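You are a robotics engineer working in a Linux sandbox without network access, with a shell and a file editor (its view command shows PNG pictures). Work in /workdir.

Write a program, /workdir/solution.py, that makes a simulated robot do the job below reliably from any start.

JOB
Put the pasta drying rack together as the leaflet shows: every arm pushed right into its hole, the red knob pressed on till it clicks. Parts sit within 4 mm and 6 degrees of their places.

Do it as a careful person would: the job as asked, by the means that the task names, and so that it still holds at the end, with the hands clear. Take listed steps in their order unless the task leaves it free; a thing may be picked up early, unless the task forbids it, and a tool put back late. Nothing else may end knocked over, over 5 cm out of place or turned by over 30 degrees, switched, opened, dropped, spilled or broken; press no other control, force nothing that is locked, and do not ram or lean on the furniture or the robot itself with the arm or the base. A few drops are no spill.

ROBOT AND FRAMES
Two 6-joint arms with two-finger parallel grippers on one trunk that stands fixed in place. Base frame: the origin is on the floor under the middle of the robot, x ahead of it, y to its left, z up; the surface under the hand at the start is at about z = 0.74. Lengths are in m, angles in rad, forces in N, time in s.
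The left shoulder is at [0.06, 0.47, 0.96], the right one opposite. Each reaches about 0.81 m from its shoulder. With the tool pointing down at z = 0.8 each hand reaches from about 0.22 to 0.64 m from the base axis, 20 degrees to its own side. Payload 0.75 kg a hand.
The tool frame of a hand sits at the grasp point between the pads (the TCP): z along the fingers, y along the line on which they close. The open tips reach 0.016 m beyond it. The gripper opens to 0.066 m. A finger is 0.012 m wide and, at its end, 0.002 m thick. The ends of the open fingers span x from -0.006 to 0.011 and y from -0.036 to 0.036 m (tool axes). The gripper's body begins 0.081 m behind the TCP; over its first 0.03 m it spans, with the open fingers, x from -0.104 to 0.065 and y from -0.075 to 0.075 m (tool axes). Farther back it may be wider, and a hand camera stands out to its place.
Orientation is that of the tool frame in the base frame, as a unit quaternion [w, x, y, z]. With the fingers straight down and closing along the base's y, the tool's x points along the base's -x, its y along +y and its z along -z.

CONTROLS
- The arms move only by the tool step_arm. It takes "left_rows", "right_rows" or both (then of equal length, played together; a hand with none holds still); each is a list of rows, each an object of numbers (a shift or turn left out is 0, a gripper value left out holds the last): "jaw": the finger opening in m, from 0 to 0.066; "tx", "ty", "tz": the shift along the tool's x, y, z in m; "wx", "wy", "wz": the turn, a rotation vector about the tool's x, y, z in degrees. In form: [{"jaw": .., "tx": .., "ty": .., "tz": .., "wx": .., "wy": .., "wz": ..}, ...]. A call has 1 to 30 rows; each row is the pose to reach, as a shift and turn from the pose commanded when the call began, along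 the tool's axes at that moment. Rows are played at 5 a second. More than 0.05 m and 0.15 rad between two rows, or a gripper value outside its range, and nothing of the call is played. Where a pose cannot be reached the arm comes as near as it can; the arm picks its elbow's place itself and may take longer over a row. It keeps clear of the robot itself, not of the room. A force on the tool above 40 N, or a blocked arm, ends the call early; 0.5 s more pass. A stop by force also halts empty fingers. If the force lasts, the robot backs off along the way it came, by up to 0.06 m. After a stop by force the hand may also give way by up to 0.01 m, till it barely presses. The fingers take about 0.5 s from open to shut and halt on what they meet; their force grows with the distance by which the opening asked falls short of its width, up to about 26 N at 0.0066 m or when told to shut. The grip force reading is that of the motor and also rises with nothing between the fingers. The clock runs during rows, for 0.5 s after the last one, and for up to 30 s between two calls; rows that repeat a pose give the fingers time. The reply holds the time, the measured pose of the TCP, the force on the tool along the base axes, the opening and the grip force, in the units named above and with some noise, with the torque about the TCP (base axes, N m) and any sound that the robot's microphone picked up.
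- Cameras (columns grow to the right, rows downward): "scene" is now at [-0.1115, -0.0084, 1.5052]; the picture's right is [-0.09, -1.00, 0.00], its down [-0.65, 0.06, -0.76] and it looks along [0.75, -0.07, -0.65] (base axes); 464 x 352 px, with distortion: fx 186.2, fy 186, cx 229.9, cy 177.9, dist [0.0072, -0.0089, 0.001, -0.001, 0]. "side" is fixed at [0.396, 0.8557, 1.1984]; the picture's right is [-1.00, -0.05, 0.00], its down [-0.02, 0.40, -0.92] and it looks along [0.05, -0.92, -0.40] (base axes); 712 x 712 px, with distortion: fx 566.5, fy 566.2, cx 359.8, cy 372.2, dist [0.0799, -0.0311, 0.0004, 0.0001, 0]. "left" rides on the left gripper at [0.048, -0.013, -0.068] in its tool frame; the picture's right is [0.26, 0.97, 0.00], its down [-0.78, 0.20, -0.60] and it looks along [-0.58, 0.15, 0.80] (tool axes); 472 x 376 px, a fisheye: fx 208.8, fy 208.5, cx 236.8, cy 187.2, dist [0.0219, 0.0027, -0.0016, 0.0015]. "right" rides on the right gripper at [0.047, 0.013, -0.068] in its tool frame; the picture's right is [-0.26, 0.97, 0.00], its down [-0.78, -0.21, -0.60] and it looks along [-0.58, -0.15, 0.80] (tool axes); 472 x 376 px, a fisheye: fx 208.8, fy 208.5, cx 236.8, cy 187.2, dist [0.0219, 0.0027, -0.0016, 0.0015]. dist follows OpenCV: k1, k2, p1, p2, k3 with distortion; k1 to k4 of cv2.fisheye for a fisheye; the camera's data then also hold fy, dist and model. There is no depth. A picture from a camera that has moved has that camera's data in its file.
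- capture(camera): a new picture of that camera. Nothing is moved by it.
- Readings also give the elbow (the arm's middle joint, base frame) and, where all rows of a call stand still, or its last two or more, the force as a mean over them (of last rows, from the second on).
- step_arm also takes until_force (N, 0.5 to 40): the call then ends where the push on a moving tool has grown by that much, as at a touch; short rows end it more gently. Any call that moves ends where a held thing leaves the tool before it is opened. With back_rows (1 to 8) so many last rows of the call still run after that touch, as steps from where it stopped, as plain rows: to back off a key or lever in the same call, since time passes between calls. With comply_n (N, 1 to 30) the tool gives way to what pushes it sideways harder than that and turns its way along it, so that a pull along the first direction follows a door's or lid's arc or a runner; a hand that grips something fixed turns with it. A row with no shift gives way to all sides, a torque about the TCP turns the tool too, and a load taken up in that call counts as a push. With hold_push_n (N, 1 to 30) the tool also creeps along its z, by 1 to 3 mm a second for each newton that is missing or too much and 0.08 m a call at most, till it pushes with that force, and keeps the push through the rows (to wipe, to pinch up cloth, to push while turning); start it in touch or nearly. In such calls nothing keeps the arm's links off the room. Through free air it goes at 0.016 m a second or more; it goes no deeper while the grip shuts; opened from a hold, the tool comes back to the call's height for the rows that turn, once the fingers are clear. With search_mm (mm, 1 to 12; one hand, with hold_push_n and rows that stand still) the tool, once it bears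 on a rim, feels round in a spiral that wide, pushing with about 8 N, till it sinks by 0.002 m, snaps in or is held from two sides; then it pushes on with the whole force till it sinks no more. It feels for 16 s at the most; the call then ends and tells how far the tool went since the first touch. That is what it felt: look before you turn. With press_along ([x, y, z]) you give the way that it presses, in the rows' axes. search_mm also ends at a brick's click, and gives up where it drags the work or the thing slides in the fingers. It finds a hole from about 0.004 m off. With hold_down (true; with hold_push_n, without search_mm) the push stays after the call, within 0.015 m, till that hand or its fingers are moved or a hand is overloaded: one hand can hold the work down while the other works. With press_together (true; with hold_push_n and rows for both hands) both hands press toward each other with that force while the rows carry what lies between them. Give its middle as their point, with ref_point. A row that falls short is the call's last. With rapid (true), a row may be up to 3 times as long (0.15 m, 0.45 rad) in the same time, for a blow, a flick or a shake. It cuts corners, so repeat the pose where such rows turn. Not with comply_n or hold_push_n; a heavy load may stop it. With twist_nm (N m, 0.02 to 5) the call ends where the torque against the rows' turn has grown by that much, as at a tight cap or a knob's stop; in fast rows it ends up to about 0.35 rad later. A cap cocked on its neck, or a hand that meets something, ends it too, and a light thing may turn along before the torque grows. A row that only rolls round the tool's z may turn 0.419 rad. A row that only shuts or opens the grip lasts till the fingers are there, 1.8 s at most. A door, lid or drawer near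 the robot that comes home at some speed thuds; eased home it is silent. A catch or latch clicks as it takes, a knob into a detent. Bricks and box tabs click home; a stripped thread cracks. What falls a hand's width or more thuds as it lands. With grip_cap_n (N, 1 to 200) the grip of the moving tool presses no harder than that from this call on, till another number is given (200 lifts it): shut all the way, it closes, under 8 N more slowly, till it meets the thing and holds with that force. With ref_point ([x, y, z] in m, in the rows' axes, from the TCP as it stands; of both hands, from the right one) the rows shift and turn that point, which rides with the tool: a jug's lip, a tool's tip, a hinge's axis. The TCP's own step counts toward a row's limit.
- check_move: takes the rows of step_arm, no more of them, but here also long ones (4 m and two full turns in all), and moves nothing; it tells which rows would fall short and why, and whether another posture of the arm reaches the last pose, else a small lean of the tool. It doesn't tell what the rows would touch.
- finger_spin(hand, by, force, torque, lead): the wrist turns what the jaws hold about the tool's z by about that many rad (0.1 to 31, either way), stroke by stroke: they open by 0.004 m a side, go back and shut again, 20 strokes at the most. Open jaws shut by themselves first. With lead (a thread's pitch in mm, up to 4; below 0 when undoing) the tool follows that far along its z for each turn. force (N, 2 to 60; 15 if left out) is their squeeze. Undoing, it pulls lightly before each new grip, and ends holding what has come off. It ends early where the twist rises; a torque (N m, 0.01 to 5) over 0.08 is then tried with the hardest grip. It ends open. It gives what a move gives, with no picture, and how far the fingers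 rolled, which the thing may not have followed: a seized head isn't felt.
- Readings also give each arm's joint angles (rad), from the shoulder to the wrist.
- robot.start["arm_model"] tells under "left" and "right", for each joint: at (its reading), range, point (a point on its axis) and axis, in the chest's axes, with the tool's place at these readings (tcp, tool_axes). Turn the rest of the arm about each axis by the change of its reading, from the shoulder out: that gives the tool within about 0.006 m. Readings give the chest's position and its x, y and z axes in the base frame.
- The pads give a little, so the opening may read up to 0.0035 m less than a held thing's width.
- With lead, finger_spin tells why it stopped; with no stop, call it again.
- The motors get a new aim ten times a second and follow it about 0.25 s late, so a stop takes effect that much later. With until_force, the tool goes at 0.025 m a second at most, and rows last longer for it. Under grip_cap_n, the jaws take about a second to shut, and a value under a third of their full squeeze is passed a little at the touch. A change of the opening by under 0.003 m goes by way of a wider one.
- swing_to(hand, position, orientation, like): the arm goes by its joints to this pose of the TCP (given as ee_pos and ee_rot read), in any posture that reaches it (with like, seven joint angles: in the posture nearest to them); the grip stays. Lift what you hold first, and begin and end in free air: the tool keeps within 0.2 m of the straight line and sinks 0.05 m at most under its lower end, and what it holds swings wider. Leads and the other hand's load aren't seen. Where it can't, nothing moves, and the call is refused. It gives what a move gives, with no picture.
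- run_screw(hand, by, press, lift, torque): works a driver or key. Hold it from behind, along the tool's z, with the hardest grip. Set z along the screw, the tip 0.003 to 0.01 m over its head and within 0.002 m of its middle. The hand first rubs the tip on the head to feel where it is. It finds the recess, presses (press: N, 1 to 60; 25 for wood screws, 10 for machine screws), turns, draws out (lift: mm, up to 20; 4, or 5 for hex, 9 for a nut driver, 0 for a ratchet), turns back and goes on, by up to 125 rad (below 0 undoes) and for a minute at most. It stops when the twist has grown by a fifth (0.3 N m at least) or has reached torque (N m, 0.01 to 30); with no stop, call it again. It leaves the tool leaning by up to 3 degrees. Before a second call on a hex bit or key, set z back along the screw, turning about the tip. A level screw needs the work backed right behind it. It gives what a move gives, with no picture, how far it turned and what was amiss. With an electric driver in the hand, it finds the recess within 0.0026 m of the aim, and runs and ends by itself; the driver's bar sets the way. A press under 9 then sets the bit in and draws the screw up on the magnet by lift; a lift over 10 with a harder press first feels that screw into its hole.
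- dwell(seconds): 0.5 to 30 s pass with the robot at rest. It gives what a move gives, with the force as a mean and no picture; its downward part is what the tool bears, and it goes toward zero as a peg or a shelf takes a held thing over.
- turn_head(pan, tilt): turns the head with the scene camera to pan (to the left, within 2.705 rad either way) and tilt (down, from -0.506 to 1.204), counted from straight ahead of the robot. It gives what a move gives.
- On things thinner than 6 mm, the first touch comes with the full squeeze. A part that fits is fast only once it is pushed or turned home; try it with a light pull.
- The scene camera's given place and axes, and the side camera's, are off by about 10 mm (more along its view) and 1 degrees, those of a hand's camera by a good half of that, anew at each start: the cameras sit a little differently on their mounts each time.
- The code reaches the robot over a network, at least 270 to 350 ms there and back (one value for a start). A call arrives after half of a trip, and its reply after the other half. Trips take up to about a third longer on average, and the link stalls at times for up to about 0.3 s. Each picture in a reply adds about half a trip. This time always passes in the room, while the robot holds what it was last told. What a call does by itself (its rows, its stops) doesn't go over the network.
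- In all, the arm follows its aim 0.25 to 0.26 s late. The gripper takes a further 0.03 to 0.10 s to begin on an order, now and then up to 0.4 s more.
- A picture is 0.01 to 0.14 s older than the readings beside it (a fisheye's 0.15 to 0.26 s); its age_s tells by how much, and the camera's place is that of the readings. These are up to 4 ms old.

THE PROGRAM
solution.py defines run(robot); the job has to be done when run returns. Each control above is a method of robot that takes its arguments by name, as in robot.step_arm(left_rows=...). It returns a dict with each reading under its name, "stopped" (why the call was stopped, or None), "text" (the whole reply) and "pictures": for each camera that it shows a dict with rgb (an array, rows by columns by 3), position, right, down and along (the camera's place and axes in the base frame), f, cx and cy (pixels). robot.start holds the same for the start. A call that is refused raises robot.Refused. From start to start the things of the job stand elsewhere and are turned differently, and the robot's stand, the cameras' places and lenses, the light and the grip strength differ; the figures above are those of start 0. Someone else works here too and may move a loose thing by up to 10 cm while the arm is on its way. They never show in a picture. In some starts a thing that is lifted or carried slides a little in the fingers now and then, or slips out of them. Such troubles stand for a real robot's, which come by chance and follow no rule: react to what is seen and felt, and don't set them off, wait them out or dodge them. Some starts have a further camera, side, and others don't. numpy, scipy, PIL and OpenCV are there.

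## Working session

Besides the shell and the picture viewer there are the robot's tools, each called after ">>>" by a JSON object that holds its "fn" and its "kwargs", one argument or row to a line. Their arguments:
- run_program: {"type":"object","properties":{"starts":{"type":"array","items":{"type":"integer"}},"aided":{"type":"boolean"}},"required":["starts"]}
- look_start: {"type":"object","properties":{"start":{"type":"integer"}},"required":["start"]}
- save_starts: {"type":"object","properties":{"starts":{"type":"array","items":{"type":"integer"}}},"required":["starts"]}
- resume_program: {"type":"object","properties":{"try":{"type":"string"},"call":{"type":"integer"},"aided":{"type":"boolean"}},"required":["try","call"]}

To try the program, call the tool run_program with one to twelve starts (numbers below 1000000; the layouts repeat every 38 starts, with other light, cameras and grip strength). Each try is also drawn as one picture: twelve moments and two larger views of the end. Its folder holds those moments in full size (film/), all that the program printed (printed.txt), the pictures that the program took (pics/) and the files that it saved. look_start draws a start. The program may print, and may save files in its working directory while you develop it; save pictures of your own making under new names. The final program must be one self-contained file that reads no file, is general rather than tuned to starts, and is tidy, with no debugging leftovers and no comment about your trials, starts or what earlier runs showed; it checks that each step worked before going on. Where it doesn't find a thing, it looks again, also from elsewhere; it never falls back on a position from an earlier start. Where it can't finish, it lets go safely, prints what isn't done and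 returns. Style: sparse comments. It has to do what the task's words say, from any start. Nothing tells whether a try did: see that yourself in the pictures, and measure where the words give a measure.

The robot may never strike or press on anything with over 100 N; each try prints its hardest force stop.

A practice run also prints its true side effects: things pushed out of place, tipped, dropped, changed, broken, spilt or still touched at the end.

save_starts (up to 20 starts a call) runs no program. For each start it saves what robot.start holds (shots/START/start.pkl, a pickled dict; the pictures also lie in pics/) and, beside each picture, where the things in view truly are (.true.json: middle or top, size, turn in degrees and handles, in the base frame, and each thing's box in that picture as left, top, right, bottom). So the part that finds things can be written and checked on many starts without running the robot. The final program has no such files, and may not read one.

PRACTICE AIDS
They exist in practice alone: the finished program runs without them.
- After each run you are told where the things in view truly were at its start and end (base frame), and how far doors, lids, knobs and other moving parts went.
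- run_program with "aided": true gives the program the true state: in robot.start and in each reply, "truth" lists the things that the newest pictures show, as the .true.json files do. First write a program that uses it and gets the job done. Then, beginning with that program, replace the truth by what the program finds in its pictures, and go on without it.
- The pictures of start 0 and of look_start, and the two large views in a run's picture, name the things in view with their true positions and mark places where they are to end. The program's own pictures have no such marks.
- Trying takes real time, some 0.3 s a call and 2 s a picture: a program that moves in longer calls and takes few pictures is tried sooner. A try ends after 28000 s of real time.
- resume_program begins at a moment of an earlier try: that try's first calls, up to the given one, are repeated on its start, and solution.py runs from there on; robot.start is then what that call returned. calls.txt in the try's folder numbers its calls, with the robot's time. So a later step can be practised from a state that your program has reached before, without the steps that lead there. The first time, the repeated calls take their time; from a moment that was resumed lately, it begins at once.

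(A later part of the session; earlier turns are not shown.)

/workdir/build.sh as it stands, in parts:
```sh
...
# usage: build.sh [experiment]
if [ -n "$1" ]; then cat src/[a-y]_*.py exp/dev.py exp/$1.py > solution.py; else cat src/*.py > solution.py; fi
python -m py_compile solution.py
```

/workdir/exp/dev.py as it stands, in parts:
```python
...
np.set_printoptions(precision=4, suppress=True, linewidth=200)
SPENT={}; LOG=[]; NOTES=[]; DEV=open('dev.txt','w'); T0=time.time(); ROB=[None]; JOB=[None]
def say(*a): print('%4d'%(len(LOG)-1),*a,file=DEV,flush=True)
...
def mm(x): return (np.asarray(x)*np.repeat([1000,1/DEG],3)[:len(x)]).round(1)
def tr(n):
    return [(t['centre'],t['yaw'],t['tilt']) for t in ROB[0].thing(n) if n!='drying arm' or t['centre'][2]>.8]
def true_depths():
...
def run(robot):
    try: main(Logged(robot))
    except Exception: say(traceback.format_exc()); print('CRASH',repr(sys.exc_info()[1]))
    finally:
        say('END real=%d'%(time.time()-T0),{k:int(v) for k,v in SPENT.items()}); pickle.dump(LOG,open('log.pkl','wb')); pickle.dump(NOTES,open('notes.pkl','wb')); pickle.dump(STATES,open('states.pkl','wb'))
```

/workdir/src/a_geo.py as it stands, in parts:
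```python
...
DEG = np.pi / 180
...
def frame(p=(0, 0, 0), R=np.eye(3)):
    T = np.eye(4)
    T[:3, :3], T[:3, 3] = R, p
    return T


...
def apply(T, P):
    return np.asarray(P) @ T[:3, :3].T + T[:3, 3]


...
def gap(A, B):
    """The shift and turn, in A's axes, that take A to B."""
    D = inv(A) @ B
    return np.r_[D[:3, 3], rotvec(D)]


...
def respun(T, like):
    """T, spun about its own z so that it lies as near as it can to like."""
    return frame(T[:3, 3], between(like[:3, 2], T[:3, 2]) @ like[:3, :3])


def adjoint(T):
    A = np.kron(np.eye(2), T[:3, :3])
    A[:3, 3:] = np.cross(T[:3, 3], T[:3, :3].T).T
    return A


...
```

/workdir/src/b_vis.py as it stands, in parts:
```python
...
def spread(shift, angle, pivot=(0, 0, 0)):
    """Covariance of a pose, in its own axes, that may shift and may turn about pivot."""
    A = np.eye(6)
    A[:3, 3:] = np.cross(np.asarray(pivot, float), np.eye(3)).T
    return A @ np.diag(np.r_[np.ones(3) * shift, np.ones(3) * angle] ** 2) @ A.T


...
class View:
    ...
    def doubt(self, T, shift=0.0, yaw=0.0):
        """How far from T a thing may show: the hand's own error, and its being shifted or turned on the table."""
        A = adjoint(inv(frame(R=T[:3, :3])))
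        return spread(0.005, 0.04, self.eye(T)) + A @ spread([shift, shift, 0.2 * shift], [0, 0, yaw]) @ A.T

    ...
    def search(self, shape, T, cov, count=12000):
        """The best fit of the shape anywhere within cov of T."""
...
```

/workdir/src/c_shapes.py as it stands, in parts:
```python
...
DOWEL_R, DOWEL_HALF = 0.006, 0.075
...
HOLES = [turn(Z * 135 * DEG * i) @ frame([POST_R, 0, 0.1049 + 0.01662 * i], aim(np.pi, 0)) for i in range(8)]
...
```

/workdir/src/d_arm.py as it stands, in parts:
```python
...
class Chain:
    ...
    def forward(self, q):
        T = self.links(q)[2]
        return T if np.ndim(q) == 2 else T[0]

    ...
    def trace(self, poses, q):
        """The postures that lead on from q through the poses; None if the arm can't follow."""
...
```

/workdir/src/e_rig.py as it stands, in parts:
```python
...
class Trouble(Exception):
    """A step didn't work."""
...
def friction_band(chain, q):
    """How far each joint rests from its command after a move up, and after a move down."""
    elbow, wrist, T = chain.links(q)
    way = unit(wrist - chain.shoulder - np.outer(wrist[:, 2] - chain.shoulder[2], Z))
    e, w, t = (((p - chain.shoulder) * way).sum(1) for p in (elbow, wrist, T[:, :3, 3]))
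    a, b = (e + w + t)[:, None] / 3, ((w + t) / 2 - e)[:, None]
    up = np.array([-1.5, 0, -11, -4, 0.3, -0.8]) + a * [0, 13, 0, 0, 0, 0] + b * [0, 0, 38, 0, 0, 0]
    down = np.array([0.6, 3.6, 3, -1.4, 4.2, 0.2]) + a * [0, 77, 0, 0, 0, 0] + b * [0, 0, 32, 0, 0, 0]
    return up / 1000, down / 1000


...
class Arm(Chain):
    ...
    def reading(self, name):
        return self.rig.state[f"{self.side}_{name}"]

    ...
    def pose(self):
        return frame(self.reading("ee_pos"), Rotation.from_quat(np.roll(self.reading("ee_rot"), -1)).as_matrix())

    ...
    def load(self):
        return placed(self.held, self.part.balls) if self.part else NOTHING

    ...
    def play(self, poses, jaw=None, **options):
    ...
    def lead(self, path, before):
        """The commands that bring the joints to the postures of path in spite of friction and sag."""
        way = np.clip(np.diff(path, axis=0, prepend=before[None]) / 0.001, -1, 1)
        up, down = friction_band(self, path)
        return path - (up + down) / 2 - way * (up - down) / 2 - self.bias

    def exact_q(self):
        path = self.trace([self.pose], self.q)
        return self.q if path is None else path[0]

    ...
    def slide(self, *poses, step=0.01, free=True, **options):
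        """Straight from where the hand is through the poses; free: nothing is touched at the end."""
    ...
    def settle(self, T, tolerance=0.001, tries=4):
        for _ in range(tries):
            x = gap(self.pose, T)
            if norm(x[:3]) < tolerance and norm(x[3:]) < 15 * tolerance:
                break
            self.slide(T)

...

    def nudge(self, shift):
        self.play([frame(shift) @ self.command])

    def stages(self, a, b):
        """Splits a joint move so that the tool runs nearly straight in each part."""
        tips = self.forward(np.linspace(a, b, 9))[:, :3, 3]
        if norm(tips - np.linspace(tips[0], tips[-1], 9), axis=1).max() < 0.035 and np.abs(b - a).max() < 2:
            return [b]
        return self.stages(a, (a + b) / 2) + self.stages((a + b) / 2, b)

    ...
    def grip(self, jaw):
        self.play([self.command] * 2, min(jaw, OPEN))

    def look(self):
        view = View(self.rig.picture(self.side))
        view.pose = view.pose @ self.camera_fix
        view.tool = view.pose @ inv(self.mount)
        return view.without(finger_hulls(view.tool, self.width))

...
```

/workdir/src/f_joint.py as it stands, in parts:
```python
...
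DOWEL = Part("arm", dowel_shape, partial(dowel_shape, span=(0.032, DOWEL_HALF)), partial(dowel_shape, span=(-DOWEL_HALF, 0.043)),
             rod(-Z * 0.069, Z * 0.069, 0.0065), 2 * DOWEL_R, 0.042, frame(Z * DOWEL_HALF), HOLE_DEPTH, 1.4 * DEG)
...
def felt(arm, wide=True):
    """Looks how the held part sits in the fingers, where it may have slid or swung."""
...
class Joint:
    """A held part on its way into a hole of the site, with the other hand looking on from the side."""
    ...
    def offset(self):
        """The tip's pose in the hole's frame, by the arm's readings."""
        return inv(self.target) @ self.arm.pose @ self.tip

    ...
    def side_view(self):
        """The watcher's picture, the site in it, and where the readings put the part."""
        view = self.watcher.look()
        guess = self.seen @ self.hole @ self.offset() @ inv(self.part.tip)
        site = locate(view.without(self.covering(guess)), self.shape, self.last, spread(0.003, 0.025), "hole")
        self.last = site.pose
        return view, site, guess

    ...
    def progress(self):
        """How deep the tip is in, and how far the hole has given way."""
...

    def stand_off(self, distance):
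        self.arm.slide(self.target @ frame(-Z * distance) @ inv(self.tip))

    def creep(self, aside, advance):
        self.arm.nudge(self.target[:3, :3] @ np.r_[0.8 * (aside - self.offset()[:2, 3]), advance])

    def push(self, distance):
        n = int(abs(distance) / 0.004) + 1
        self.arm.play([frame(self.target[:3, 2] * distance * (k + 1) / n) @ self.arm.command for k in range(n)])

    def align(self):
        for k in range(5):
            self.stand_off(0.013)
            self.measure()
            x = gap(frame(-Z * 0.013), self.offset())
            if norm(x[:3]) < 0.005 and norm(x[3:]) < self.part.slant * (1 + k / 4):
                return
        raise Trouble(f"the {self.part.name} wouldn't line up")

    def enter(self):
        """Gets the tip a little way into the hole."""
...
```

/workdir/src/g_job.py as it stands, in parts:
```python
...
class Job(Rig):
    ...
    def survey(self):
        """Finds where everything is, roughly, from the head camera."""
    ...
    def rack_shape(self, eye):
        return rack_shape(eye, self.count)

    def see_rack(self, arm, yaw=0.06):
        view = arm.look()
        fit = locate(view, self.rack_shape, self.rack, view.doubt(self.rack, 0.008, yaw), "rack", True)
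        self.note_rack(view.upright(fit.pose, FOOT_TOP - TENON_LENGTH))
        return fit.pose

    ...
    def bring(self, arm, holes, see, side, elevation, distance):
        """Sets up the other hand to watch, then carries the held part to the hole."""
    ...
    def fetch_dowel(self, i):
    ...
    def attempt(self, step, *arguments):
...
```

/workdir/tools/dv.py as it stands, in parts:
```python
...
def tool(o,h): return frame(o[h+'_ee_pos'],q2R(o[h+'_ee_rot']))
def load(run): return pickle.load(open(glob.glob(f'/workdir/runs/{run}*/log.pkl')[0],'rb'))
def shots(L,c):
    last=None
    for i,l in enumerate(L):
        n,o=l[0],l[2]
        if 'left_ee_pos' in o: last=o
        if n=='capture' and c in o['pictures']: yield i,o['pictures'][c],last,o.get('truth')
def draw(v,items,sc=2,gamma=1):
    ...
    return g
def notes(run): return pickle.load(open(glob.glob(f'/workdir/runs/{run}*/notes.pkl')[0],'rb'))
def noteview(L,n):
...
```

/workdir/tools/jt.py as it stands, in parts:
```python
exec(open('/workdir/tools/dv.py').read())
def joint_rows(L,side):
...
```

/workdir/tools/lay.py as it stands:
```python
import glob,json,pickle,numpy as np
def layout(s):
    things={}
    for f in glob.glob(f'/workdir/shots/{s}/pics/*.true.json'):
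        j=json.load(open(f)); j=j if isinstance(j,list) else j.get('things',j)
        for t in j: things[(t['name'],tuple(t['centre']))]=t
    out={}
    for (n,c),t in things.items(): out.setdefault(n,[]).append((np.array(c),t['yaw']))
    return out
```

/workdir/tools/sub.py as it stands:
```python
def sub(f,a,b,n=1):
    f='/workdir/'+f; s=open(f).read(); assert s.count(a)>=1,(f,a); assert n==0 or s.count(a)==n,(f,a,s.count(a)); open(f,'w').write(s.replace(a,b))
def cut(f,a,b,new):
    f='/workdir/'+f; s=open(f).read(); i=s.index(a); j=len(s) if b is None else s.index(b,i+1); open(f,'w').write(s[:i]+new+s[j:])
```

View /workdir/start0/pics/000_side.png

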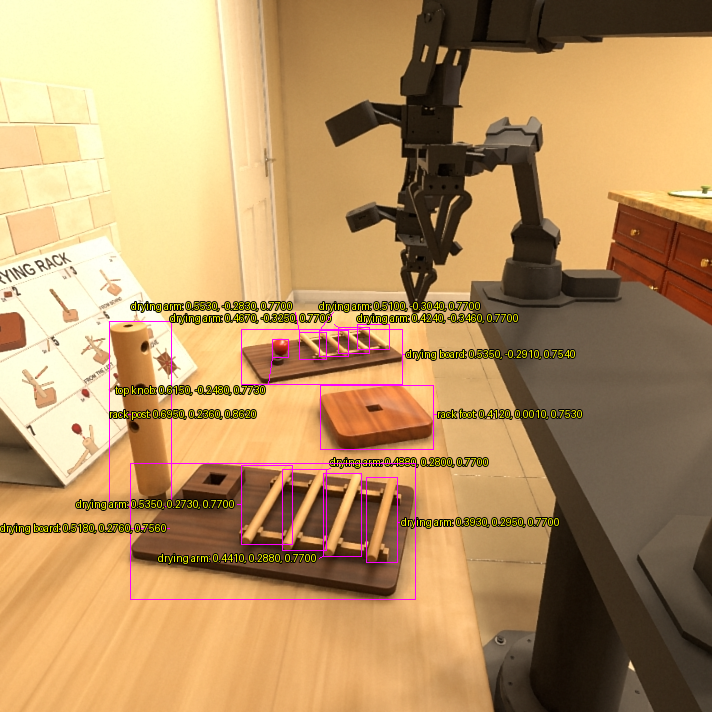

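```bash
cd /workdir; cat runs/037_start9/dev.txt | cut -c1-220 | head -150; ls runs/037_start9; cat runs/037_start9/printed.txt | tail
```

```text
   0 STEP prepare ()
  10 STEP register ()
  11 SURVEY t=13 real=12 foot [0.544 0.076] [([0.558, 0.087, 0.753], 136.0, 0)] {'arm': 8, 'knob': 1, 'post': 1} {}
  14    see foot 0.91 1 [19.5 -0.  -1.8  1.9 -0.  -0.8]
  14 STEP set_post ()
  17 SURVEY t=23 real=21 foot [0.564 0.084] [([0.558, 0.087, 0.753], 136.0, 0)] {'arm': 8, 'knob': 1, 'post': 1} {}
  20    see post 0.86 1 [-0.2 -1.3 -2.5 -1.4 -1.7  0.3]
  23    see post 0.80 0 [-2.3 -4.4  0.2 -0.3  0.1 -0.7]
  29   gripped left post 0.0389 [ 0.7  0.   0.6 -0.3 -0.   0.1]
  31    see held post 0.84 0 [-1.7 -3.1 -0.5 -0.7  0.5 -0.2]
  34    see foot 0.82 1 [-0.1  8.2  1.8  2.1  0.5  2.4]
  37    see held post 0.86 0 [-0.3  0.1 -0.   0.1  0.1 -0.2]
  38    see post 0.82 0 [-5.   1.1  1.4 -0.8 -0.4  0.1]
  38      cmp 0.81 0.82 [ -9.7   3.6 -53.2  -1.3  -0.1  -0.2] sd [2.1 1.5 1.  0.5 0.6] read [ -4.6   4.5 -51.9  -0.5  -0.4]
  40      cmp 0.79 0.84 [ -2.1   0.5 -13.6  -0.3  -0.2  -0.4] sd [2.  1.5 1.6 0.5 0.5] read [ -0.3  -1.2 -15.   -0.1   0. ]
  41       creep [ 0.2  0.4 -9.1]
  42       creep [ 0.4  0.2 -6.3]
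  43       creep [ 0.8  0.3 -2. ]
  44       creep [ 1.   1.  -1.1]
  45       creep [ 0.5  1.5 -0.7]
  46       creep [ 0.8  1.5 -1. ]
  47       creep [-0.5  0.1 -1.5]
  48       creep [ 0.1 -0.8  0.2]
  49       creep [-1.1 -3.7 -0.2]
  50       creep [-0.2 -0.8  6.6]
  51 MOVED rack post [0.559 0.089 0.899] [0.558 0.087 0.879] 0
  51    progress [6.9 0.1] [([0.558, 0.087, 0.879], -134.0, 0)] [0]
  53    progress [18.2  0.1] [([0.558, 0.087, 0.868], -134.0, 0)] [0]
  58    see post 0.80 0 [ 0.2  0.3  1.3 -0.2  0.2  0.7]
  58 STEP set_dowel (0,)
  63 SURVEY t=82 real=76 foot [0.56  0.088] [([0.558, 0.087, 0.753], 136.0, 0)] {'arm': 8, 'knob': 1, 'post': 0} {}
  63 TURN 18 -136 [([0.558, 0.087, 0.867], -134.0, 0)]
  66    see rack 0.67 0 [ 3.6 -0.1 -0.3  0.4  0.4  0.7]
  68    see post 0.73 0 [-0.3 -0.1  0.2  0.1  0.2 -0.2]
  73   gripped left post 0.0389 [ 0.2 -0.  -0.   0.1  0.3  0.2]
  79    see rack 0.86 0 [ 4.8  3.6  0.7  0.5 -0.1  1. ]
  79   turned [0.555  0.0807] -116 [([0.557, 0.085, 0.867], -115.0, 0)] [([0.557, 0.085, 0.753], 155.0, 0)]
  84    see arm 0.93 0 [-2.1  7.1 -9.3  0.8 -0.2  0.6]
  86    see arm 0.90 0 [ 0.6 -0.8 -0.8  0.1  0.5 -0.2]
  91   gripped right arm 0.0104 [-0.2 -0.  -0.2 -0.  -0.1  0.2]
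  93    see held arm 0.85 0 [-0.4  0.2 -0.4 -0.  -0.2 -0. ]
  96    see rack 0.81 0 [ 2.3  1.5  3.3  0.7  0.4 -0.4]
  98    see held arm 0.97 0 [ 0.1  0.1 -1.   0.1 -0.7 -0. ]
  99    see arm 0.79 0 [ 2.9  1.3 -7.3 -0.1  0.2 -0. ]
  99      cmp 0.79 0.79 [  5.1   4.2 -45.1  -0.2  -0.1   0. ] sd [ 2.9 10.8  2.7  4.   1.5] read [  2.5   3.  -37.3  -0.1  -0.3]
  99    see hole 0.44 0 [-0.4  2.8 -1.6 -1.2  0.6  0. ]
 102      cmp 0.79 0.63 [  1.7  -0.1 -13.3  -0.1  -0.2   0. ] sd [2.4 9.8 0.9 2.2 1.1] read [  2.   -0.7 -15.   -0.2  -0. ]
 102      cmp 0.85 0.94 [  0.7   3.1 -14.   -0.3   0.4   0. ] sd [2.9 0.7 3.1 1.3 3.2] read [  2.   -0.7 -15.   -0.2  -0. ]
 103       creep [ 0.3  1.2 -8.7]
 104       creep [ 0.5 -0.3 -5. ]
 105       creep [-0.8 -0.3 -1.8]
 106       creep [0.9 0.3 2.3]
 107       creep [-0.3  0.7  6.8]
 108    progress [6.6 0.1] {0: 5.9} [0]
 110    progress [28.8  3.4] {0: 29.6} [2]
 115    see rack 0.78 0 [-1.6  1.5  2.7  0.7  0.4 -0.9]
 115   gauge 0 30.0 {0: 27.9}
 116    see rack 0.84 1 [-7.1 -0.9  0.3 -1.7  0.3  1.3]
 116   gauge 0 29.3 {0: 27.9}
 116 STEP set_dowel (1,)
 121 SURVEY t=165 real=153 foot [0.56  0.088] [([0.557, 0.085, 0.753], 155.0, 0)] {'arm': 7, 'knob': 1, 'post': 0} {0: 27.9}
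 121 TURN 95 -118 [([0.557, 0.085, 0.867], -115.0, 0)]
 124    see rack 0.81 0 [-10.8  -0.6  -4.4  -0.    0.9   1.4]
 126    see post 0.85 0 [ 0.9  0.1  0.4  0.1 -0.1 -0.1]
 131   gripped left post 0.0389 [ 1.1 -0.   0.2  0.1 -0.2  0.2]
 138    see rack 0.79 9 [ -0.8  -6.1   2.    0.4  -1.3 -29.9]
 138   turned [0.5469 0.0809] -52 [([0.549, 0.086, 0.867], -50.0, 0)] [([0.549, 0.086, 0.753], -141.0, 0)]
 140 TURN 24 -52 [([0.549, 0.086, 0.867], -50.0, 0)]
 143    see rack 0.74 0 [-0.8  5.1 -0.5  0.5 -0.3  0.2]
 145    see post 0.78 0 [-0.8 -0.  -0.3  0.1  0.  -0. ]
 151   gripped left post 0.0389 [-0.1 -0.   0.6  0.1  0.1 -0.1]
 157    see rack 0.82 0 [ 2.7 -6.3  0.9  0.  -0.7  1.7]
 157   turned [0.5437 0.0791] -26 [([0.546, 0.083, 0.867], -24.0, 0)] [([0.546, 0.083, 0.753], -114.0, 0)]
 164    see arm 0.92 0 [-1.3 11.9 -1.9  0.6 -0.3  0.9]
 166    see arm 0.95 0 [ 1.3  0.6 -1.9  0.4  0.2  0.2]
 171   gripped left arm 0.0081 [-0.6 -0.   0.  -0.   0.1  0.3]
 173    see held arm 0.80 0 [-3.4 -0.5 -2.5  0.1 -1.   0. ]
 179    see rack 0.79 1 [-1.1  6.  -3.7  1.4  2.2  0.4]
 182    see held arm 0.93 0 [-1.6  0.2  0.5 -0.2  1.4 -0. ]
 183    see arm 0.90 0 [-1.2  5.3  6.1 -0.  -0.8 -0. ]
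 183      cmp 0.76 0.90 [ 13.9   6.4 -30.6  -0.3   1.5   0. ] sd [ 3.5 10.9  1.3  3.9  1.5] read [ 15.6   0.4 -36.7   0.    2.4]
 183    see hole 0.37 1 [ 7.7  4.   0.3  1.5 -3.1 -0.9]
 186      cmp 0.74 0.91 [ -3.3  -0.4 -13.4   0.4  -0.2   0. ] sd [2.3 9.2 0.6 2.1 0.9] read [ -2.   -0.9 -13.1   0.4   0.4]
 186      cmp 0.81 0.92 [ -3.3  -2.  -14.1   1.6   1.2   0. ] sd [3.  0.7 2.6 1.1 1.5] read [ -2.   -0.9 -13.1   0.4   0.4]
 187       creep [-10.8   1.8  -9.5]
 188       creep [-7.3  0.1 -5.5]
 189       creep [-2.2  1.4 -3.9]
 190       creep [-2.2  1.  -2.2]
 191       creep [-2.7  0.9 -1.3]
 192       creep [-2.9  0.9 -0.9]
 193       creep [ 0.1 -0.6 -2. ]
 194       creep [ 4.7 -2.4 -1.7]
 195       creep [1.6 0.6 1.3]
 196       creep [-0.9  0.4  6.4]
 197    progress [4.1 2.3] {0: 28.4, 1: 4.6} [1]
 199    progress [11.5  0.1] {0: 28.8, 1: 12.1} [0]
 201    progress [14.9 12.7] {0: 28.2, 1: 14.5} [3]
 206    see rack 0.75 1 [ 0.7  0.2 -3.6  1.4  2.3  0. ]
 206   gauge 1 None {0: 27.9, 1: 15.6}
 207    see rack 0.78 2 [-1.4  7.  -5.1  1.6 -1.9  0.4]
 207   gauge 1 15.5 {0: 27.9, 1: 15.6}
 207 END real=284 {'step_arm': 123, 'swing_to': 72, 'turn_head': 0, 'capture': 58}
calls.txt
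dev.txt
film
film.png
log.pkl
notes.pkl
pics
printed.txt
solution.py
states.pkl
```

```bash
cd /workdir; cat > tmp/ed.py <<'EOF'
exec(open('/workdir/tools/sub.py').read())
cut('src/e_rig.py','    up = np.array([-1.5','    return up / 1000','''    up = np.array([-2.9, -0.4, -4, -2.6, -3, -2.3]) + a * [0, 14, 0, 0, 0, 0] + b * [0, 0, 19, 0, 0, 0]
    down = np.array([2.7, 0.5, 3.3, 0.7, 4, 1]) + a * [0, 85, 0, 0, 0, 0] + b * [0, 0, 39, 0, 0, 0]
''')
cut('src/e_rig.py','    def nudge(','    def stages','''    def nudge(self, *shifts, **options):
        """Small moves on from the present command, with the slack of joints that turn back taken up first."""
        q = self.exact_q()
        path, order = self.trace([frame(shift) @ self.pose for shift in shifts], q), self.trace([self.command], q)
        if path is None or order is None:
            raise Trouble(f"the {self.side} arm can't reach")
        orders, order = [], order[0]
        for before, goal in zip([q, *path], path):
            way = np.sign(goal - before) * (np.abs(goal - before) > 0.0015)
            order = order + goal - before
            order = order + way * (way * (self.lead(goal[None], before)[0] - order) - 0.004).clip(0)
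            orders.append(order)
        self.play(self.forward(np.array(orders)), **options)

''')
cut('src/f_joint.py','    def stand_off(','    def align','''    def stand_off(self, distance):
        """Brings the tip before the hole, coming from behind so that no joint has slack on the way in."""
        self.arm.slide(*[self.target @ frame(-Z * d) @ inv(self.tip) for d in (distance + 0.007, distance)])

    def creep(self, aside, advance):
        x = self.offset()[:3, 3]
        self.arm.nudge(self.target[:3, :3] @ np.r_[0.8 * (aside - x[:2]) * (x[2] < -0.001), advance])

    def push(self, distance, **options):
        n = int(abs(distance) / 0.004) + 1
        self.arm.nudge(*np.outer(np.arange(1, n + 1) / n, self.target[:3, 2] * distance), **options)

''')
sub('exp/dev.py',"SPENT={}; LOG=[];","class _Log:\n    n=0; f=open('log.pkl','wb')\n    def append(s,x): pickle.dump(x,s.f); s.f.flush(); s.n+=1\n    def __len__(s): return s.n\nSPENT={}; LOG=_Log();")
sub('exp/dev.py',"pickle.dump(LOG,open('log.pkl','wb')); ","")
sub('tools/dv.py',"def load(run): return pickle.load(open(glob.glob(f'/workdir/runs/{run}*/log.pkl')[0],'rb'))","""def load(run):
    f=open((glob.glob(f'/workdir/runs/{run}/log.pkl')+glob.glob(f'/workdir/runs/{run}*/log.pkl'))[0],'rb'); L=[]
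    while True:
        try: x=pickle.load(f)
        except Exception: return L
        if isinstance(x,list): return x
        L.append(x)""")
sub('tools/dv.py',"glob.glob(f'/workdir/runs/{run}*/notes.pkl')[0]","(glob.glob(f'/workdir/runs/{run}/notes.pkl')+glob.glob(f'/workdir/runs/{run}*/notes.pkl'))[0]")
EOF
python tmp/ed.py
cat > exp/jam.py <<'EOF'
import os
START=int(os.getcwd().split('start')[-1]) if 'start' in os.getcwd() else 0
def main(r):
    j=Job(r); j.attempt(j.prepare); j.attempt(j.register); j.attempt(j.set_post)
    i=[0,6,3][START%3]; say('HOLE',i,os.getcwd())
    j.survey(); arm=j.fetch_dowel(i)
    def see(w):
        seen=j.see_rack(w); return j.rack,seen
    G=inv(arm.held)
    trials=[(s,d) for s in ('cap1','wig','full','cap3') for d in (2.5,-2.5)]
    trials=trials[(START%4)*2:]+trials[:(START%4)*2]
    for S,d in trials:
        w,site,seen,hole=j.bring(arm,lambda:[(0,j.rack@HOLES[i])],see,80*DEG,8*DEG,0.15)
        J=Joint(arm,w,lambda eye:rack_shape(eye,0),site,seen,hole)
        depth=J.enter(); say('TRIAL',S,d,tr('rack foot'),arm.width)
        ax=J.target[:3,2]; start=J.offset()[2,3]
        arm.nudge(Z*d/1000+ax*0.002)
        if S.startswith('cap'):
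            arm.play([arm.command]*3,0,grip_cap_n=float(S[3:])); say('  capped',arm.width,arm.reading('grasp_force'))
        J.progress()
        for k in range(4):
            if S=='wig': arm.nudge(*[ax*0.002*(n+1)+Z*0.003*s for n,s in enumerate((1,-1,1,0))])
            else: J.push(0.008)
            dd,give=J.progress(); say('  R',S,d,k,'read',mm(J.offset()[:3,3]),'give %.1f'%(give*1e3),true_depths(),[t[2] for t in tr('rack post')],tr('rack foot'),arm.reading('wrist_force'),arm.width)
            if give>0.004+0.07*hole[2,3]: break
        if give>0.002: J.push(-give)
        arm.play([arm.command]*2,0.02,grip_cap_n=200)
        view,sitefit,_=J.side_view(); say('  RESULT',S,d,true_depths(),tr('rack foot'))
        if not true_depths(): return
        depth=list(true_depths().values())[0]/1000
        view=arm.look(); guess=arm.pose@arm.held
        A=adjoint(inv(arm.held)); fit=view.search(DOWEL.sunk_shape,guess,spread([.003,.003,.01],0.04)); T=respun(fit.pose,guess); say('  own',fit.share,mm(gap(guess,T)))
        rk=view.search(lambda eye:rack_shape(eye,0),j.rack,view.doubt(j.rack,0.008,0.06)); H=rk.pose@HOLES[i]
        T=T@frame(Z*(depth-apply(inv(H)@T,Z*DOWEL_HALF)[2])); say('  own2',rk.share,mm(gap(guess,T)))
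        arm.settle(T@G,0.001,3); arm.held=inv(arm.pose)@T; arm.held=frame(-Y*apply(arm.held,G[:3,3]*Z)[1])@arm.held
        arm.grip(0); say('  regrip',arm.width)
        arm.nudge(*[-ax*0.002*(n+1)+Z*(0.001+0.002*(-1)**n) for n in range(int((depth+0.008)/0.002))])
        arm.slide(frame(-ax*0.025)@arm.pose); felt(arm); say('  out',true_depths(),tr('rack foot'),tr('rack post'))
EOF
./build.sh jam; python - <<'EOF'
import sys; sys.path.insert(0,'/workdir/tools')
from lay import *
for s in range(38):
    L=layout(s); f=L['rack foot'][0][0]; print(s,f[:2],'%.2f %.2f'%(np.hypot(f[0]-.06,f[1]-.47),np.hypot(f[0]-.06,f[1]+.47)),'post',L['rack post'][0][0][:2],'knob',L['top knob'][0][0][:2])
EOF
```

```text
0 [0.412 0.001] 0.59 0.59 post [0.695 0.236] knob [ 0.615 -0.248]
1 [ 0.599 -0.067] 0.76 0.67 post [0.58 0.3 ] knob [ 0.65 -0.32]
2 [0.388 0.034] 0.55 0.60 post [0.661 0.045] knob [ 0.658 -0.237]
3 [0.547 0.104] 0.61 0.75 post [0.427 0.226] knob [ 0.73  -0.298]
4 [0.451 0.028] 0.59 0.63 post [0.609 0.153] knob [ 0.626 -0.32 ]
5 [ 0.555 -0.079] 0.74 0.63 post [0.646 0.076] knob [ 0.605 -0.394]
6 [0.511 0.115] 0.57 0.74 post [0.638 0.08 ] knob [ 0.618 -0.183]
7 [0.442 0.156] 0.49 0.73 post [0.658 0.297] knob [ 0.611 -0.184]
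8 [0.473 0.133] 0.53 0.73 post [0.649 0.117] knob [ 0.64  -0.178]
9 [0.558 0.087] 0.63 0.75 post [0.444 0.302] knob [ 0.636 -0.175]
10 [ 0.38  -0.052] 0.61 0.53 post [0.602 0.087] knob [ 0.517 -0.327]
11 [0.468 0.079] 0.57 0.68 post [0.631 0.348] knob [ 0.571 -0.167]
12 [ 0.521 -0.049] 0.69 0.62 post [0.321 0.152] knob [ 0.51  -0.308]
13 [ 0.393 -0.024] 0.60 0.56 post [0.665 0.286] knob [ 0.579 -0.309]
14 [0.485 0.095] 0.57 0.71 post [0.626 0.096] knob [ 0.576 -0.239]
15 [0.479 0.022] 0.61 0.65 post [0.612 0.259] knob [ 0.521 -0.386]
16 [0.571 0.067] 0.65 0.74 post [0.365 0.076] knob [ 0.657 -0.296]
17 [0.488 0.038] 0.61 0.66 post [0.328 0.193] knob [ 0.53  -0.225]
18 [0.407 0.098] 0.51 0.67 post [0.301 0.302] knob [ 0.614 -0.175]
19 [0.369 0.049] 0.52 0.60 post [0.612 0.345] knob [ 0.6   -0.281]
20 [ 0.411 -0.084] 0.66 0.52 post [0.529 0.305] knob [ 0.631 -0.31 ]
21 [0.49  0.041] 0.61 0.67 post [0.778 0.252] knob [ 0.739 -0.27 ]
22 [ 0.502 -0.023] 0.66 0.63 post [0.492 0.182] knob [ 0.617 -0.266]
23 [ 0.415 -0.066] 0.64 0.54 post [ 0.656 -0.019] knob [ 0.591 -0.293]
24 [ 0.463 -0.111] 0.71 0.54 post [0.318 0.054] knob [ 0.611 -0.363]
25 [0.589 0.064] 0.67 0.75 post [0.309 0.078] knob [ 0.707 -0.278]
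26 [0.479 0.072] 0.58 0.69 post [0.306 0.171] knob [ 0.621 -0.19 ]
27 [0.479 0.056] 0.59 0.67 post [0.661 0.163] knob [ 0.595 -0.385]
28 [ 0.53 -0.04] 0.69 0.64 post [0.456 0.124] knob [ 0.555 -0.375]
29 [ 0.399 -0.036] 0.61 0.55 post [0.273 0.133] knob [ 0.554 -0.26 ]
30 [0.433 0.023] 0.58 0.62 post [0.514 0.197] knob [ 0.623 -0.289]
31 [0.359 0.084] 0.49 0.63 post [0.541 0.228] knob [ 0.545 -0.197]
32 [ 0.411 -0.027] 0.61 0.57 post [0.446 0.202] knob [ 0.554 -0.338]
33 [ 0.534 -0.107] 0.75 0.60 post [0.645 0.06 ] knob [ 0.614 -0.296]
34 [0.547 0.029] 0.66 0.70 post [0.325 0.338] knob [ 0.597 -0.406]
35 [ 0.468 -0.082] 0.69 0.56 post [0.285 0.245] knob [ 0.675 -0.311]
36 [0.463 0.039] 0.59 0.65 post [0.514 0.187] knob [ 0.603 -0.257]
37 [ 0.556 -0.019] 0.70 0.67 post [0.771 0.147] knob [ 0.717 -0.209]
```

>>> {"fn": "run_program", "kwargs": {
  "starts": [0,2,4,13,15,19,23,30,36,29],
  "aided": true
}}

```text
start 0: the program ran to its end; ended at 484 s after 422 calls; force stops 0; side effects: rack arm8 is still touched; picture: runs/038_start0/film.png
truly, at the start (base frame, m): rack foot middle [0.412, 0.001, 0.753], turned 110.0 degrees; rack post middle [0.695, 0.236, 0.862], turned -60.0 degrees; drying arm middle [0.393, 0.295, 0.77], turned -99.0 degrees; drying arm middle [0.424, -0.346, 0.77], turned -64.0 degrees; drying arm middle [0.441, 0.288, 0.77], turned -99.0 degrees; drying arm middle [0.467, -0.325, 0.77], turned -64.0 degrees; drying arm middle [0.488, 0.28, 0.77], turned -99.0 degrees; drying arm middle [0.51, -0.304, 0.77], turned -64.0 degrees; drying arm middle [0.535, 0.273, 0.77], turned -99.0 degrees; drying arm middle [0.553, -0.283, 0.77], turned -64.0 degrees; top knob middle [0.615, -0.248, 0.773], turned 112.0 degrees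; drying board middle [0.518, 0.276, 0.756], turned -99.0 degrees; drying board middle [0.535, -0.291, 0.754], turned -64.0 degrees
truly, at the end (base frame, m): rack foot middle [0.42, 0.048, 0.753], turned 93.0 degrees; rack post middle [0.42, 0.048, 0.867], turned -87.0 degrees; drying arm middle [0.393, 0.295, 0.77], turned -99.0 degrees; drying arm middle [0.425, -0.345, 0.77], turned -64.0 degrees; drying arm middle [0.441, 0.288, 0.77], turned -99.0 degrees; drying arm middle [0.468, -0.324, 0.77], turned -64.0 degrees; drying arm middle [0.488, 0.28, 0.77], turned -99.0 degrees; drying arm middle [0.511, -0.303, 0.77], turned -64.0 degrees; drying arm middle [0.535, 0.273, 0.77], turned -99.0 degrees; drying arm middle [0.427, -0.08, 0.85], turned 92.0 degrees; top knob middle [0.617, -0.247, 0.773], turned 112.0 degrees; drying board middle [0.537, -0.291, 0.754], turned -64.0 degrees; drying board middle [0.518, 0.276, 0.756], turned -99.0 degrees

start 2: the program ran to its end; ended at 293 s after 231 calls; force stops 1, the hardest at 40 N; side effects: rack arm1 is still touched; picture: runs/038_start2/film.png
truly, at the start (base frame, m): rack foot middle [0.388, 0.034, 0.753], turned -103.0 degrees; rack post middle [0.661, 0.045, 0.862], turned 81.0 degrees; drying arm middle [0.315, 0.308, 0.77], turned -86.0 degrees; drying arm middle [0.343, -0.256, 0.77], turned -87.0 degrees; drying arm middle [0.363, 0.312, 0.77], turned -86.0 degrees; drying arm middle [0.391, -0.254, 0.77], turned -87.0 degrees; drying arm middle [0.411, 0.315, 0.77], turned -86.0 degrees; drying arm middle [0.439, -0.251, 0.77], turned -87.0 degrees; drying arm middle [0.459, 0.319, 0.77], turned -86.0 degrees; drying arm middle [0.487, -0.249, 0.77], turned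 -87.0 degrees; top knob middle [0.658, -0.237, 0.761], turned 89.0 degrees; drying board middle [0.441, 0.318, 0.756], turned -86.0 degrees; drying board middle [0.467, -0.25, 0.754], turned -87.0 degrees
truly, at the end (base frame, m): rack foot middle [0.395, 0.02, 0.753], turned -115.0 degrees; rack post middle [0.395, 0.02, 0.867], turned 65.0 degrees; drying arm middle [0.348, 0.138, 0.901], turned -62.0 degrees; drying arm middle [0.343, -0.256, 0.77], turned -87.0 degrees; drying arm middle [0.364, 0.311, 0.77], turned -85.0 degrees; drying arm middle [0.391, -0.254, 0.77], turned -87.0 degrees; drying arm middle [0.411, 0.315, 0.77], turned -85.0 degrees; drying arm middle [0.439, -0.251, 0.77], turned -87.0 degrees; drying arm middle [0.458, 0.319, 0.77], turned -85.0 degrees; drying arm middle [0.487, -0.249, 0.77], turned -87.0 degrees; top knob middle [0.658, -0.237, 0.761], turned 89.0 degrees; drying board middle [0.44, 0.317, 0.756], turned -86.0 degrees; drying board middle [0.467, -0.25, 0.754], turned -87.0 degrees
CRASH Trouble("the arm wouldn't go in")

start 4: the program ran to its end; ended at 204 s after 151 calls; force stops 0; side effects: rack arm8 is still touched; picture: runs/038_start4/film.png
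truly, at the start (base frame, m): rack foot middle [0.451, 0.028, 0.753], turned -68.0 degrees; rack post middle [0.609, 0.153, 0.862], turned 158.0 degrees; drying arm middle [0.411, 0.304, 0.77], turned -88.0 degrees; drying arm middle [0.414, -0.197, 0.77], turned -113.0 degrees; drying arm middle [0.459, 0.306, 0.77], turned -88.0 degrees; drying arm middle [0.458, -0.216, 0.77], turned -113.0 degrees; drying arm middle [0.507, 0.307, 0.77], turned -88.0 degrees; drying arm middle [0.502, -0.235, 0.77], turned -113.0 degrees; drying arm middle [0.555, 0.308, 0.77], turned -88.0 degrees; drying arm middle [0.546, -0.254, 0.77], turned -113.0 degrees; top knob middle [0.626, -0.32, 0.773], turned 14.0 degrees; drying board middle [0.537, 0.308, 0.756], turned -88.0 degrees; drying board middle [0.528, -0.246, 0.754], turned -113.0 degrees
truly, at the end (base frame, m): rack foot middle [0.447, 0.024, 0.753], turned -18.0 degrees; rack post middle [0.45, 0.026, 0.868], turned 162.0 degrees; drying arm middle [0.411, 0.304, 0.77], turned -88.0 degrees; drying arm middle [0.414, -0.197, 0.77], turned -113.0 degrees; drying arm middle [0.459, 0.306, 0.77], turned -88.0 degrees; drying arm middle [0.458, -0.216, 0.77], turned -113.0 degrees; drying arm middle [0.507, 0.307, 0.77], turned -88.0 degrees; drying arm middle [0.502, -0.235, 0.77], turned -113.0 degrees; drying arm middle [0.555, 0.308, 0.77], turned -88.0 degrees; drying arm middle [0.428, -0.052, 0.946], turned -107.0 degrees; top knob middle [0.626, -0.32, 0.773], turned 14.0 degrees; drying board middle [0.528, -0.246, 0.754], turned -113.0 degrees; drying board middle [0.537, 0.308, 0.756], turned -88.0 degrees
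CRASH Trouble('the right arm was stopped: stopped in row 3 (right hand): the held thing left the tool; the commanded pose is now the measured one')

start 13: the program ran to its end; ended at 144 s after 103 calls; force stops 0; side effects: rack arm1 is still touched; picture: runs/038_start13/film.png
truly, at the start (base frame, m): rack foot middle [0.393, -0.024, 0.753], turned -31.0 degrees; rack post middle [0.665, 0.286, 0.862], turned 45.0 degrees; drying arm middle [0.325, 0.347, 0.77], turned -99.0 degrees; drying arm middle [0.334, -0.249, 0.77], turned -93.0 degrees; drying arm middle [0.372, 0.339, 0.77], turned -99.0 degrees; drying arm middle [0.381, -0.252, 0.77], turned -93.0 degrees; drying arm middle [0.42, 0.331, 0.77], turned -99.0 degrees; drying arm middle [0.429, -0.254, 0.77], turned -93.0 degrees; drying arm middle [0.467, 0.323, 0.77], turned -99.0 degrees; drying arm middle [0.477, -0.257, 0.77], turned -93.0 degrees; top knob middle [0.579, -0.309, 0.773], turned 151.0 degrees; drying board middle [0.449, 0.326, 0.756], turned -99.0 degrees; drying board middle [0.457, -0.256, 0.754], turned -93.0 degrees
truly, at the end (base frame, m): rack foot middle [0.387, -0.014, 0.753], turned -48.0 degrees; rack post middle [0.387, -0.014, 0.867], turned 41.0 degrees; drying arm middle [0.324, 0.348, 0.84], turned -99.0 degrees; drying arm middle [0.334, -0.249, 0.77], turned -93.0 degrees; drying arm middle [0.372, 0.339, 0.77], turned -99.0 degrees; drying arm middle [0.381, -0.252, 0.77], turned -93.0 degrees; drying arm middle [0.419, 0.331, 0.77], turned -99.0 degrees; drying arm middle [0.429, -0.254, 0.77], turned -93.0 degrees; drying arm middle [0.467, 0.323, 0.77], turned -99.0 degrees; drying arm middle [0.477, -0.257, 0.77],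 turned -93.0 degrees; top knob middle [0.579, -0.309, 0.773], turned 151.0 degrees; drying board middle [0.449, 0.326, 0.756], turned -99.0 degrees; drying board middle [0.457, -0.256, 0.754], turned -93.0 degrees
CRASH Unseen("the rack wasn't seen where it should be")

start 15: the program ran to its end; ended at 597 s after 453 calls; force stops 0; side effects: rack arm1 is still touched; picture: runs/038_start15/film.png
truly, at the start (base frame, m): rack foot middle [0.479, 0.022, 0.753], turned 157.0 degrees; rack post middle [0.612, 0.259, 0.862], turned 71.0 degrees; drying arm middle [0.282, 0.263, 0.77], turned -89.0 degrees; drying arm middle [0.283, -0.27, 0.77], turned -103.0 degrees; drying arm middle [0.33, 0.264, 0.77], turned -89.0 degrees; drying arm middle [0.33, -0.28, 0.77], turned -103.0 degrees; drying arm middle [0.378, 0.265, 0.77], turned -89.0 degrees; drying arm middle [0.377, -0.291, 0.77], turned -103.0 degrees; drying arm middle [0.426, 0.266, 0.77], turned -89.0 degrees; drying arm middle [0.424, -0.302, 0.77], turned -103.0 degrees; top knob middle [0.521, -0.386, 0.773], turned 158.0 degrees; drying board middle [0.408, 0.265, 0.756], turned -89.0 degrees; drying board middle [0.404, -0.297, 0.754], turned -103.0 degrees
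truly, at the end (base frame, m): rack foot middle [0.484, -0.008, 0.753], turned -174.0 degrees; rack post middle [0.485, -0.008, 0.867], turned 96.0 degrees; drying arm middle [0.474, 0.118, 0.834], turned 95.0 degrees; drying arm middle [0.283, -0.27, 0.77], turned -103.0 degrees; drying arm middle [0.33, 0.264, 0.77], turned -89.0 degrees; drying arm middle [0.33, -0.28, 0.77], turned -103.0 degrees; drying arm middle [0.378, 0.265, 0.77], turned -89.0 degrees; drying arm middle [0.377, -0.291, 0.77], turned -103.0 degrees; drying arm middle [0.426, 0.266, 0.77], turned -89.0 degrees; drying arm middle [0.424, -0.302, 0.77], turned -103.0 degrees; top knob middle [0.521, -0.386, 0.773], turned 158.0 degrees; drying board middle [0.408, 0.265, 0.756], turned -89.0 degrees; pasta rack leaflet middle [0.794, -0.016, 0.873], turned -86.0 degrees; drying board middle [0.404, -0.297, 0.754], turned -103.0 degrees

start 19: the program ran to its end; ended at 475 s after 392 calls; force stops 0; side effects: rack arm2 is still touched; picture: runs/038_start19/film.png
truly, at the start (base frame, m): rack foot middle [0.369, 0.049, 0.753], turned -135.0 degrees; rack post middle [0.612, 0.345, 0.862], turned -55.0 degrees; drying arm middle [0.292, 0.308, 0.77], turned -90.0 degrees; drying arm middle [0.299, -0.244, 0.77], turned -92.0 degrees; drying arm middle [0.34, 0.307, 0.77], turned -90.0 degrees; drying arm middle [0.347, -0.245, 0.77], turned -92.0 degrees; drying arm middle [0.388, 0.307, 0.77], turned -90.0 degrees; drying arm middle [0.395, -0.247, 0.77], turned -92.0 degrees; drying arm middle [0.436, 0.307, 0.77], turned -90.0 degrees; drying arm middle [0.443, -0.249, 0.77], turned -92.0 degrees; top knob middle [0.6, -0.281, 0.761], turned 13.0 degrees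; drying board middle [0.418, 0.307, 0.756], turned -90.0 degrees; drying board middle [0.423, -0.248, 0.754], turned -92.0 degrees
truly, at the end (base frame, m): rack foot middle [0.369, 0.065, 0.753], turned -174.0 degrees; rack post middle [0.369, 0.065, 0.867], turned -174.0 degrees; drying arm middle [0.292, 0.308, 0.77], turned -90.0 degrees; drying arm middle [0.383, -0.062, 0.932], turned 97.0 degrees; drying arm middle [0.34, 0.307, 0.77], turned -90.0 degrees; drying arm middle [0.347, -0.245, 0.77], turned -92.0 degrees; drying arm middle [0.388, 0.307, 0.77], turned -90.0 degrees; drying arm middle [0.395, -0.247, 0.77], turned -92.0 degrees; drying arm middle [0.436, 0.307, 0.77], turned -90.0 degrees; drying arm middle [0.443, -0.249, 0.77], turned -92.0 degrees; top knob middle [0.6, -0.281, 0.761], turned 13.0 degrees; drying board middle [0.423, -0.248, 0.754], turned -92.0 degrees; drying board middle [0.418, 0.307, 0.756], turned -90.0 degrees; pasta rack leaflet middle [0.795, 0.041, 0.873], turned -84.0 degrees

start 23: the program ran to its end; ended at 276 s after 194 calls; force stops 0; side effects: rack arm1 is still touched; picture: runs/038_start23/film.png
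truly, at the start (base frame, m): rack foot middle [0.415, -0.066, 0.753], turned 38.0 degrees; rack post middle [0.656, -0.019, 0.862], turned -149.0 degrees; drying arm middle [0.311, 0.21, 0.77], turned -85.0 degrees; drying arm middle [0.372, -0.377, 0.77], turned -85.0 degrees; drying arm middle [0.359, 0.215, 0.77], turned -85.0 degrees; drying arm middle [0.42, -0.373, 0.77], turned -85.0 degrees; drying arm middle [0.407, 0.219, 0.77], turned -85.0 degrees; drying arm middle [0.468, -0.369, 0.77], turned -85.0 degrees; drying arm middle [0.455, 0.224, 0.77], turned -85.0 degrees; drying arm middle [0.515, -0.365, 0.77], turned -85.0 degrees; top knob middle [0.591, -0.293, 0.773], turned -100.0 degrees; drying board middle [0.437, 0.222, 0.756], turned -85.0 degrees
truly, at the end (base frame, m): rack foot middle [0.398, 0.037, 0.753], turned -27.0 degrees; rack post middle [0.397, 0.043, 0.868], turned 63.0 degrees; drying arm middle [0.376, 0.12, 0.9], turned 105.0 degrees; drying arm middle [0.372, -0.377, 0.77], turned -85.0 degrees; drying arm middle [0.364, 0.239, 0.77], turned -88.0 degrees; drying arm middle [0.42, -0.373, 0.77], turned -85.0 degrees; drying arm middle [0.412, 0.24, 0.77], turned -88.0 degrees; drying arm middle [0.468, -0.369, 0.77], turned -85.0 degrees; drying arm middle [0.459, 0.242, 0.77], turned -88.0 degrees; drying arm middle [0.515, -0.365, 0.77], turned -85.0 degrees; top knob middle [0.591, -0.293, 0.773], turned -100.0 degrees; drying board middle [0.442, 0.242, 0.756], turned -88.0 degrees; drying board middle [0.495, -0.367, 0.754], turned -85.0 degrees
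CRASH Unseen("the hole wasn't seen where it should be")

start 30: the program ran to its end; ended at 525 s after 415 calls; force stops 0; side effects: rack arm1 is still touched; picture: runs/038_start30/film.png
truly, at the start (base frame, m): rack foot middle [0.433, 0.023, 0.753], turned -39.0 degrees; rack post middle [0.514, 0.197, 0.862], turned 94.0 degrees; drying arm middle [0.349, 0.33, 0.77], turned -90.0 degrees; drying arm middle [0.375, -0.248, 0.77], turned -97.0 degrees; drying arm middle [0.397, 0.33, 0.77], turned -90.0 degrees; drying arm middle [0.423, -0.253, 0.77], turned -97.0 degrees; drying arm middle [0.445, 0.33, 0.77], turned -90.0 degrees; drying arm middle [0.471, -0.259, 0.77], turned -97.0 degrees; drying arm middle [0.493, 0.33, 0.77], turned -90.0 degrees; drying arm middle [0.518, -0.264, 0.77], turned -97.0 degrees; top knob middle [0.623, -0.289, 0.773], turned 30.0 degrees; drying board middle [0.475, 0.33, 0.756], turned -90.0 degrees; drying board middle [0.498, -0.262, 0.754], turned -97.0 degrees
truly, at the end (base frame, m): rack foot middle [0.453, -0.018, 0.753], turned -72.0 degrees; rack post middle [0.453, -0.018, 0.867], turned 108.0 degrees; drying arm middle [0.413, 0.108, 0.839], turned 109.0 degrees; drying arm middle [0.375, -0.248, 0.77], turned -97.0 degrees; drying arm middle [0.396, 0.33, 0.77], turned -90.0 degrees; drying arm middle [0.423, -0.253, 0.77], turned -97.0 degrees; drying arm middle [0.444, 0.33, 0.77], turned -90.0 degrees; drying arm middle [0.471, -0.259, 0.77], turned -97.0 degrees; drying arm middle [0.492, 0.33, 0.77], turned -90.0 degrees; drying arm middle [0.518, -0.264, 0.77], turned -97.0 degrees; top knob middle [0.623, -0.289, 0.773], turned 30.0 degrees; drying board middle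 [0.474, 0.33, 0.756], turned -90.0 degrees; drying board middle [0.498, -0.262, 0.754], turned -97.0 degrees; pasta rack leaflet middle [0.846, 0.006, 0.873], turned -94.0 degrees

start 36: the program ran to its end; ended at 410 s after 320 calls; force stops 0; side effects: none; picture: runs/038_start36/film.png
truly, at the start (base frame, m): rack foot middle [0.463, 0.039, 0.753], turned 64.0 degrees; rack post middle [0.514, 0.187, 0.862], turned -2.0 degrees; drying arm middle [0.299, 0.38, 0.77], turned -90.0 degrees; drying arm middle [0.333, -0.183, 0.77], turned -96.0 degrees; drying arm middle [0.347, 0.38, 0.77], turned -90.0 degrees; drying arm middle [0.381, -0.189, 0.77], turned -96.0 degrees; drying arm middle [0.395, 0.38, 0.77], turned -90.0 degrees; drying arm middle [0.429, -0.194, 0.77], turned -96.0 degrees; drying arm middle [0.443, 0.38, 0.77], turned -90.0 degrees; drying arm middle [0.476, -0.199, 0.77], turned -96.0 degrees; top knob middle [0.603, -0.257, 0.773], turned 158.0 degrees; drying board middle [0.457, -0.197, 0.754], turned -96.0 degrees; drying board middle [0.425, 0.38, 0.756], turned -90.0 degrees
truly, at the end (base frame, m): rack foot middle [0.473, 0.058, 0.753], turned 70.0 degrees; rack post middle [0.473, 0.058, 0.867], turned -110.0 degrees; drying arm middle [0.299, 0.38, 0.77], turned -90.0 degrees; drying arm middle [0.415, -0.02, 0.768], turned 80.0 degrees; drying arm middle [0.347, 0.38, 0.77], turned -90.0 degrees; drying arm middle [0.381, -0.189, 0.77], turned -96.0 degrees; drying arm middle [0.395, 0.38, 0.77], turned -90.0 degrees; drying arm middle [0.429, -0.194, 0.77], turned -96.0 degrees; drying arm middle [0.443, 0.38, 0.77], turned -90.0 degrees; drying arm middle [0.476, -0.199, 0.77], turned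 -96.0 degrees; top knob middle [0.603, -0.257, 0.773], turned 158.0 degrees; drying board middle [0.457, -0.197, 0.754], turned -96.0 degrees; pasta rack leaflet middle [0.796, 0.07, 0.873], turned -94.0 degrees; drying board middle [0.425, 0.38, 0.756], turned -90.0 degrees

start 29: the program ran to its end; ended at 290 s after 200 calls; force stops 0; side effects: rack arm2 is still touched; picture: runs/038_start29/film.png
truly, at the start (base frame, m): rack foot middle [0.399, -0.036, 0.753], turned 67.0 degrees; rack post middle [0.273, 0.133, 0.862], turned -137.0 degrees; drying arm middle [0.308, 0.274, 0.77], turned -89.0 degrees; drying arm middle [0.301, -0.32, 0.77], turned -90.0 degrees; drying arm middle [0.356, 0.275, 0.77], turned -89.0 degrees; drying arm middle [0.349, -0.32, 0.77], turned -90.0 degrees; drying arm middle [0.404, 0.276, 0.77], turned -89.0 degrees; drying arm middle [0.397, -0.32, 0.77], turned -90.0 degrees; drying arm middle [0.452, 0.277, 0.77], turned -89.0 degrees; drying arm middle [0.445, -0.32, 0.77], turned -90.0 degrees; top knob middle [0.554, -0.26, 0.773], turned -56.0 degrees; drying board middle [0.434, 0.277, 0.756], turned -89.0 degrees; drying board middle [0.425, -0.32, 0.754], turned -90.0 degrees
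truly, at the end (base frame, m): rack foot middle [0.42, -0.01, 0.753], turned 67.0 degrees; rack post middle [0.423, -0.007, 0.868], turned -113.0 degrees; drying arm middle [0.308, 0.274, 0.77], turned -89.0 degrees; drying arm middle [0.463, -0.077, 0.893], turned 120.0 degrees; drying arm middle [0.356, 0.275, 0.77], turned -89.0 degrees; drying arm middle [0.35, -0.32, 0.77], turned -90.0 degrees; drying arm middle [0.404, 0.276, 0.77], turned -89.0 degrees; drying arm middle [0.398, -0.32, 0.77], turned -90.0 degrees; drying arm middle [0.452, 0.277, 0.77], turned -89.0 degrees; drying arm middle [0.446, -0.32, 0.77], turned -90.0 degrees; top knob middle [0.555, -0.26, 0.773], turned -56.0 degrees; drying board middle [0.427, -0.32, 0.754], turned -90.0 degrees; pasta rack leaflet middle [0.795, -0.013, 0.873], turned -82.0 degrees; drying board middle [0.434, 0.277, 0.756], turned -89.0 degrees
CRASH Unseen("the hole wasn't seen where it should be")
```

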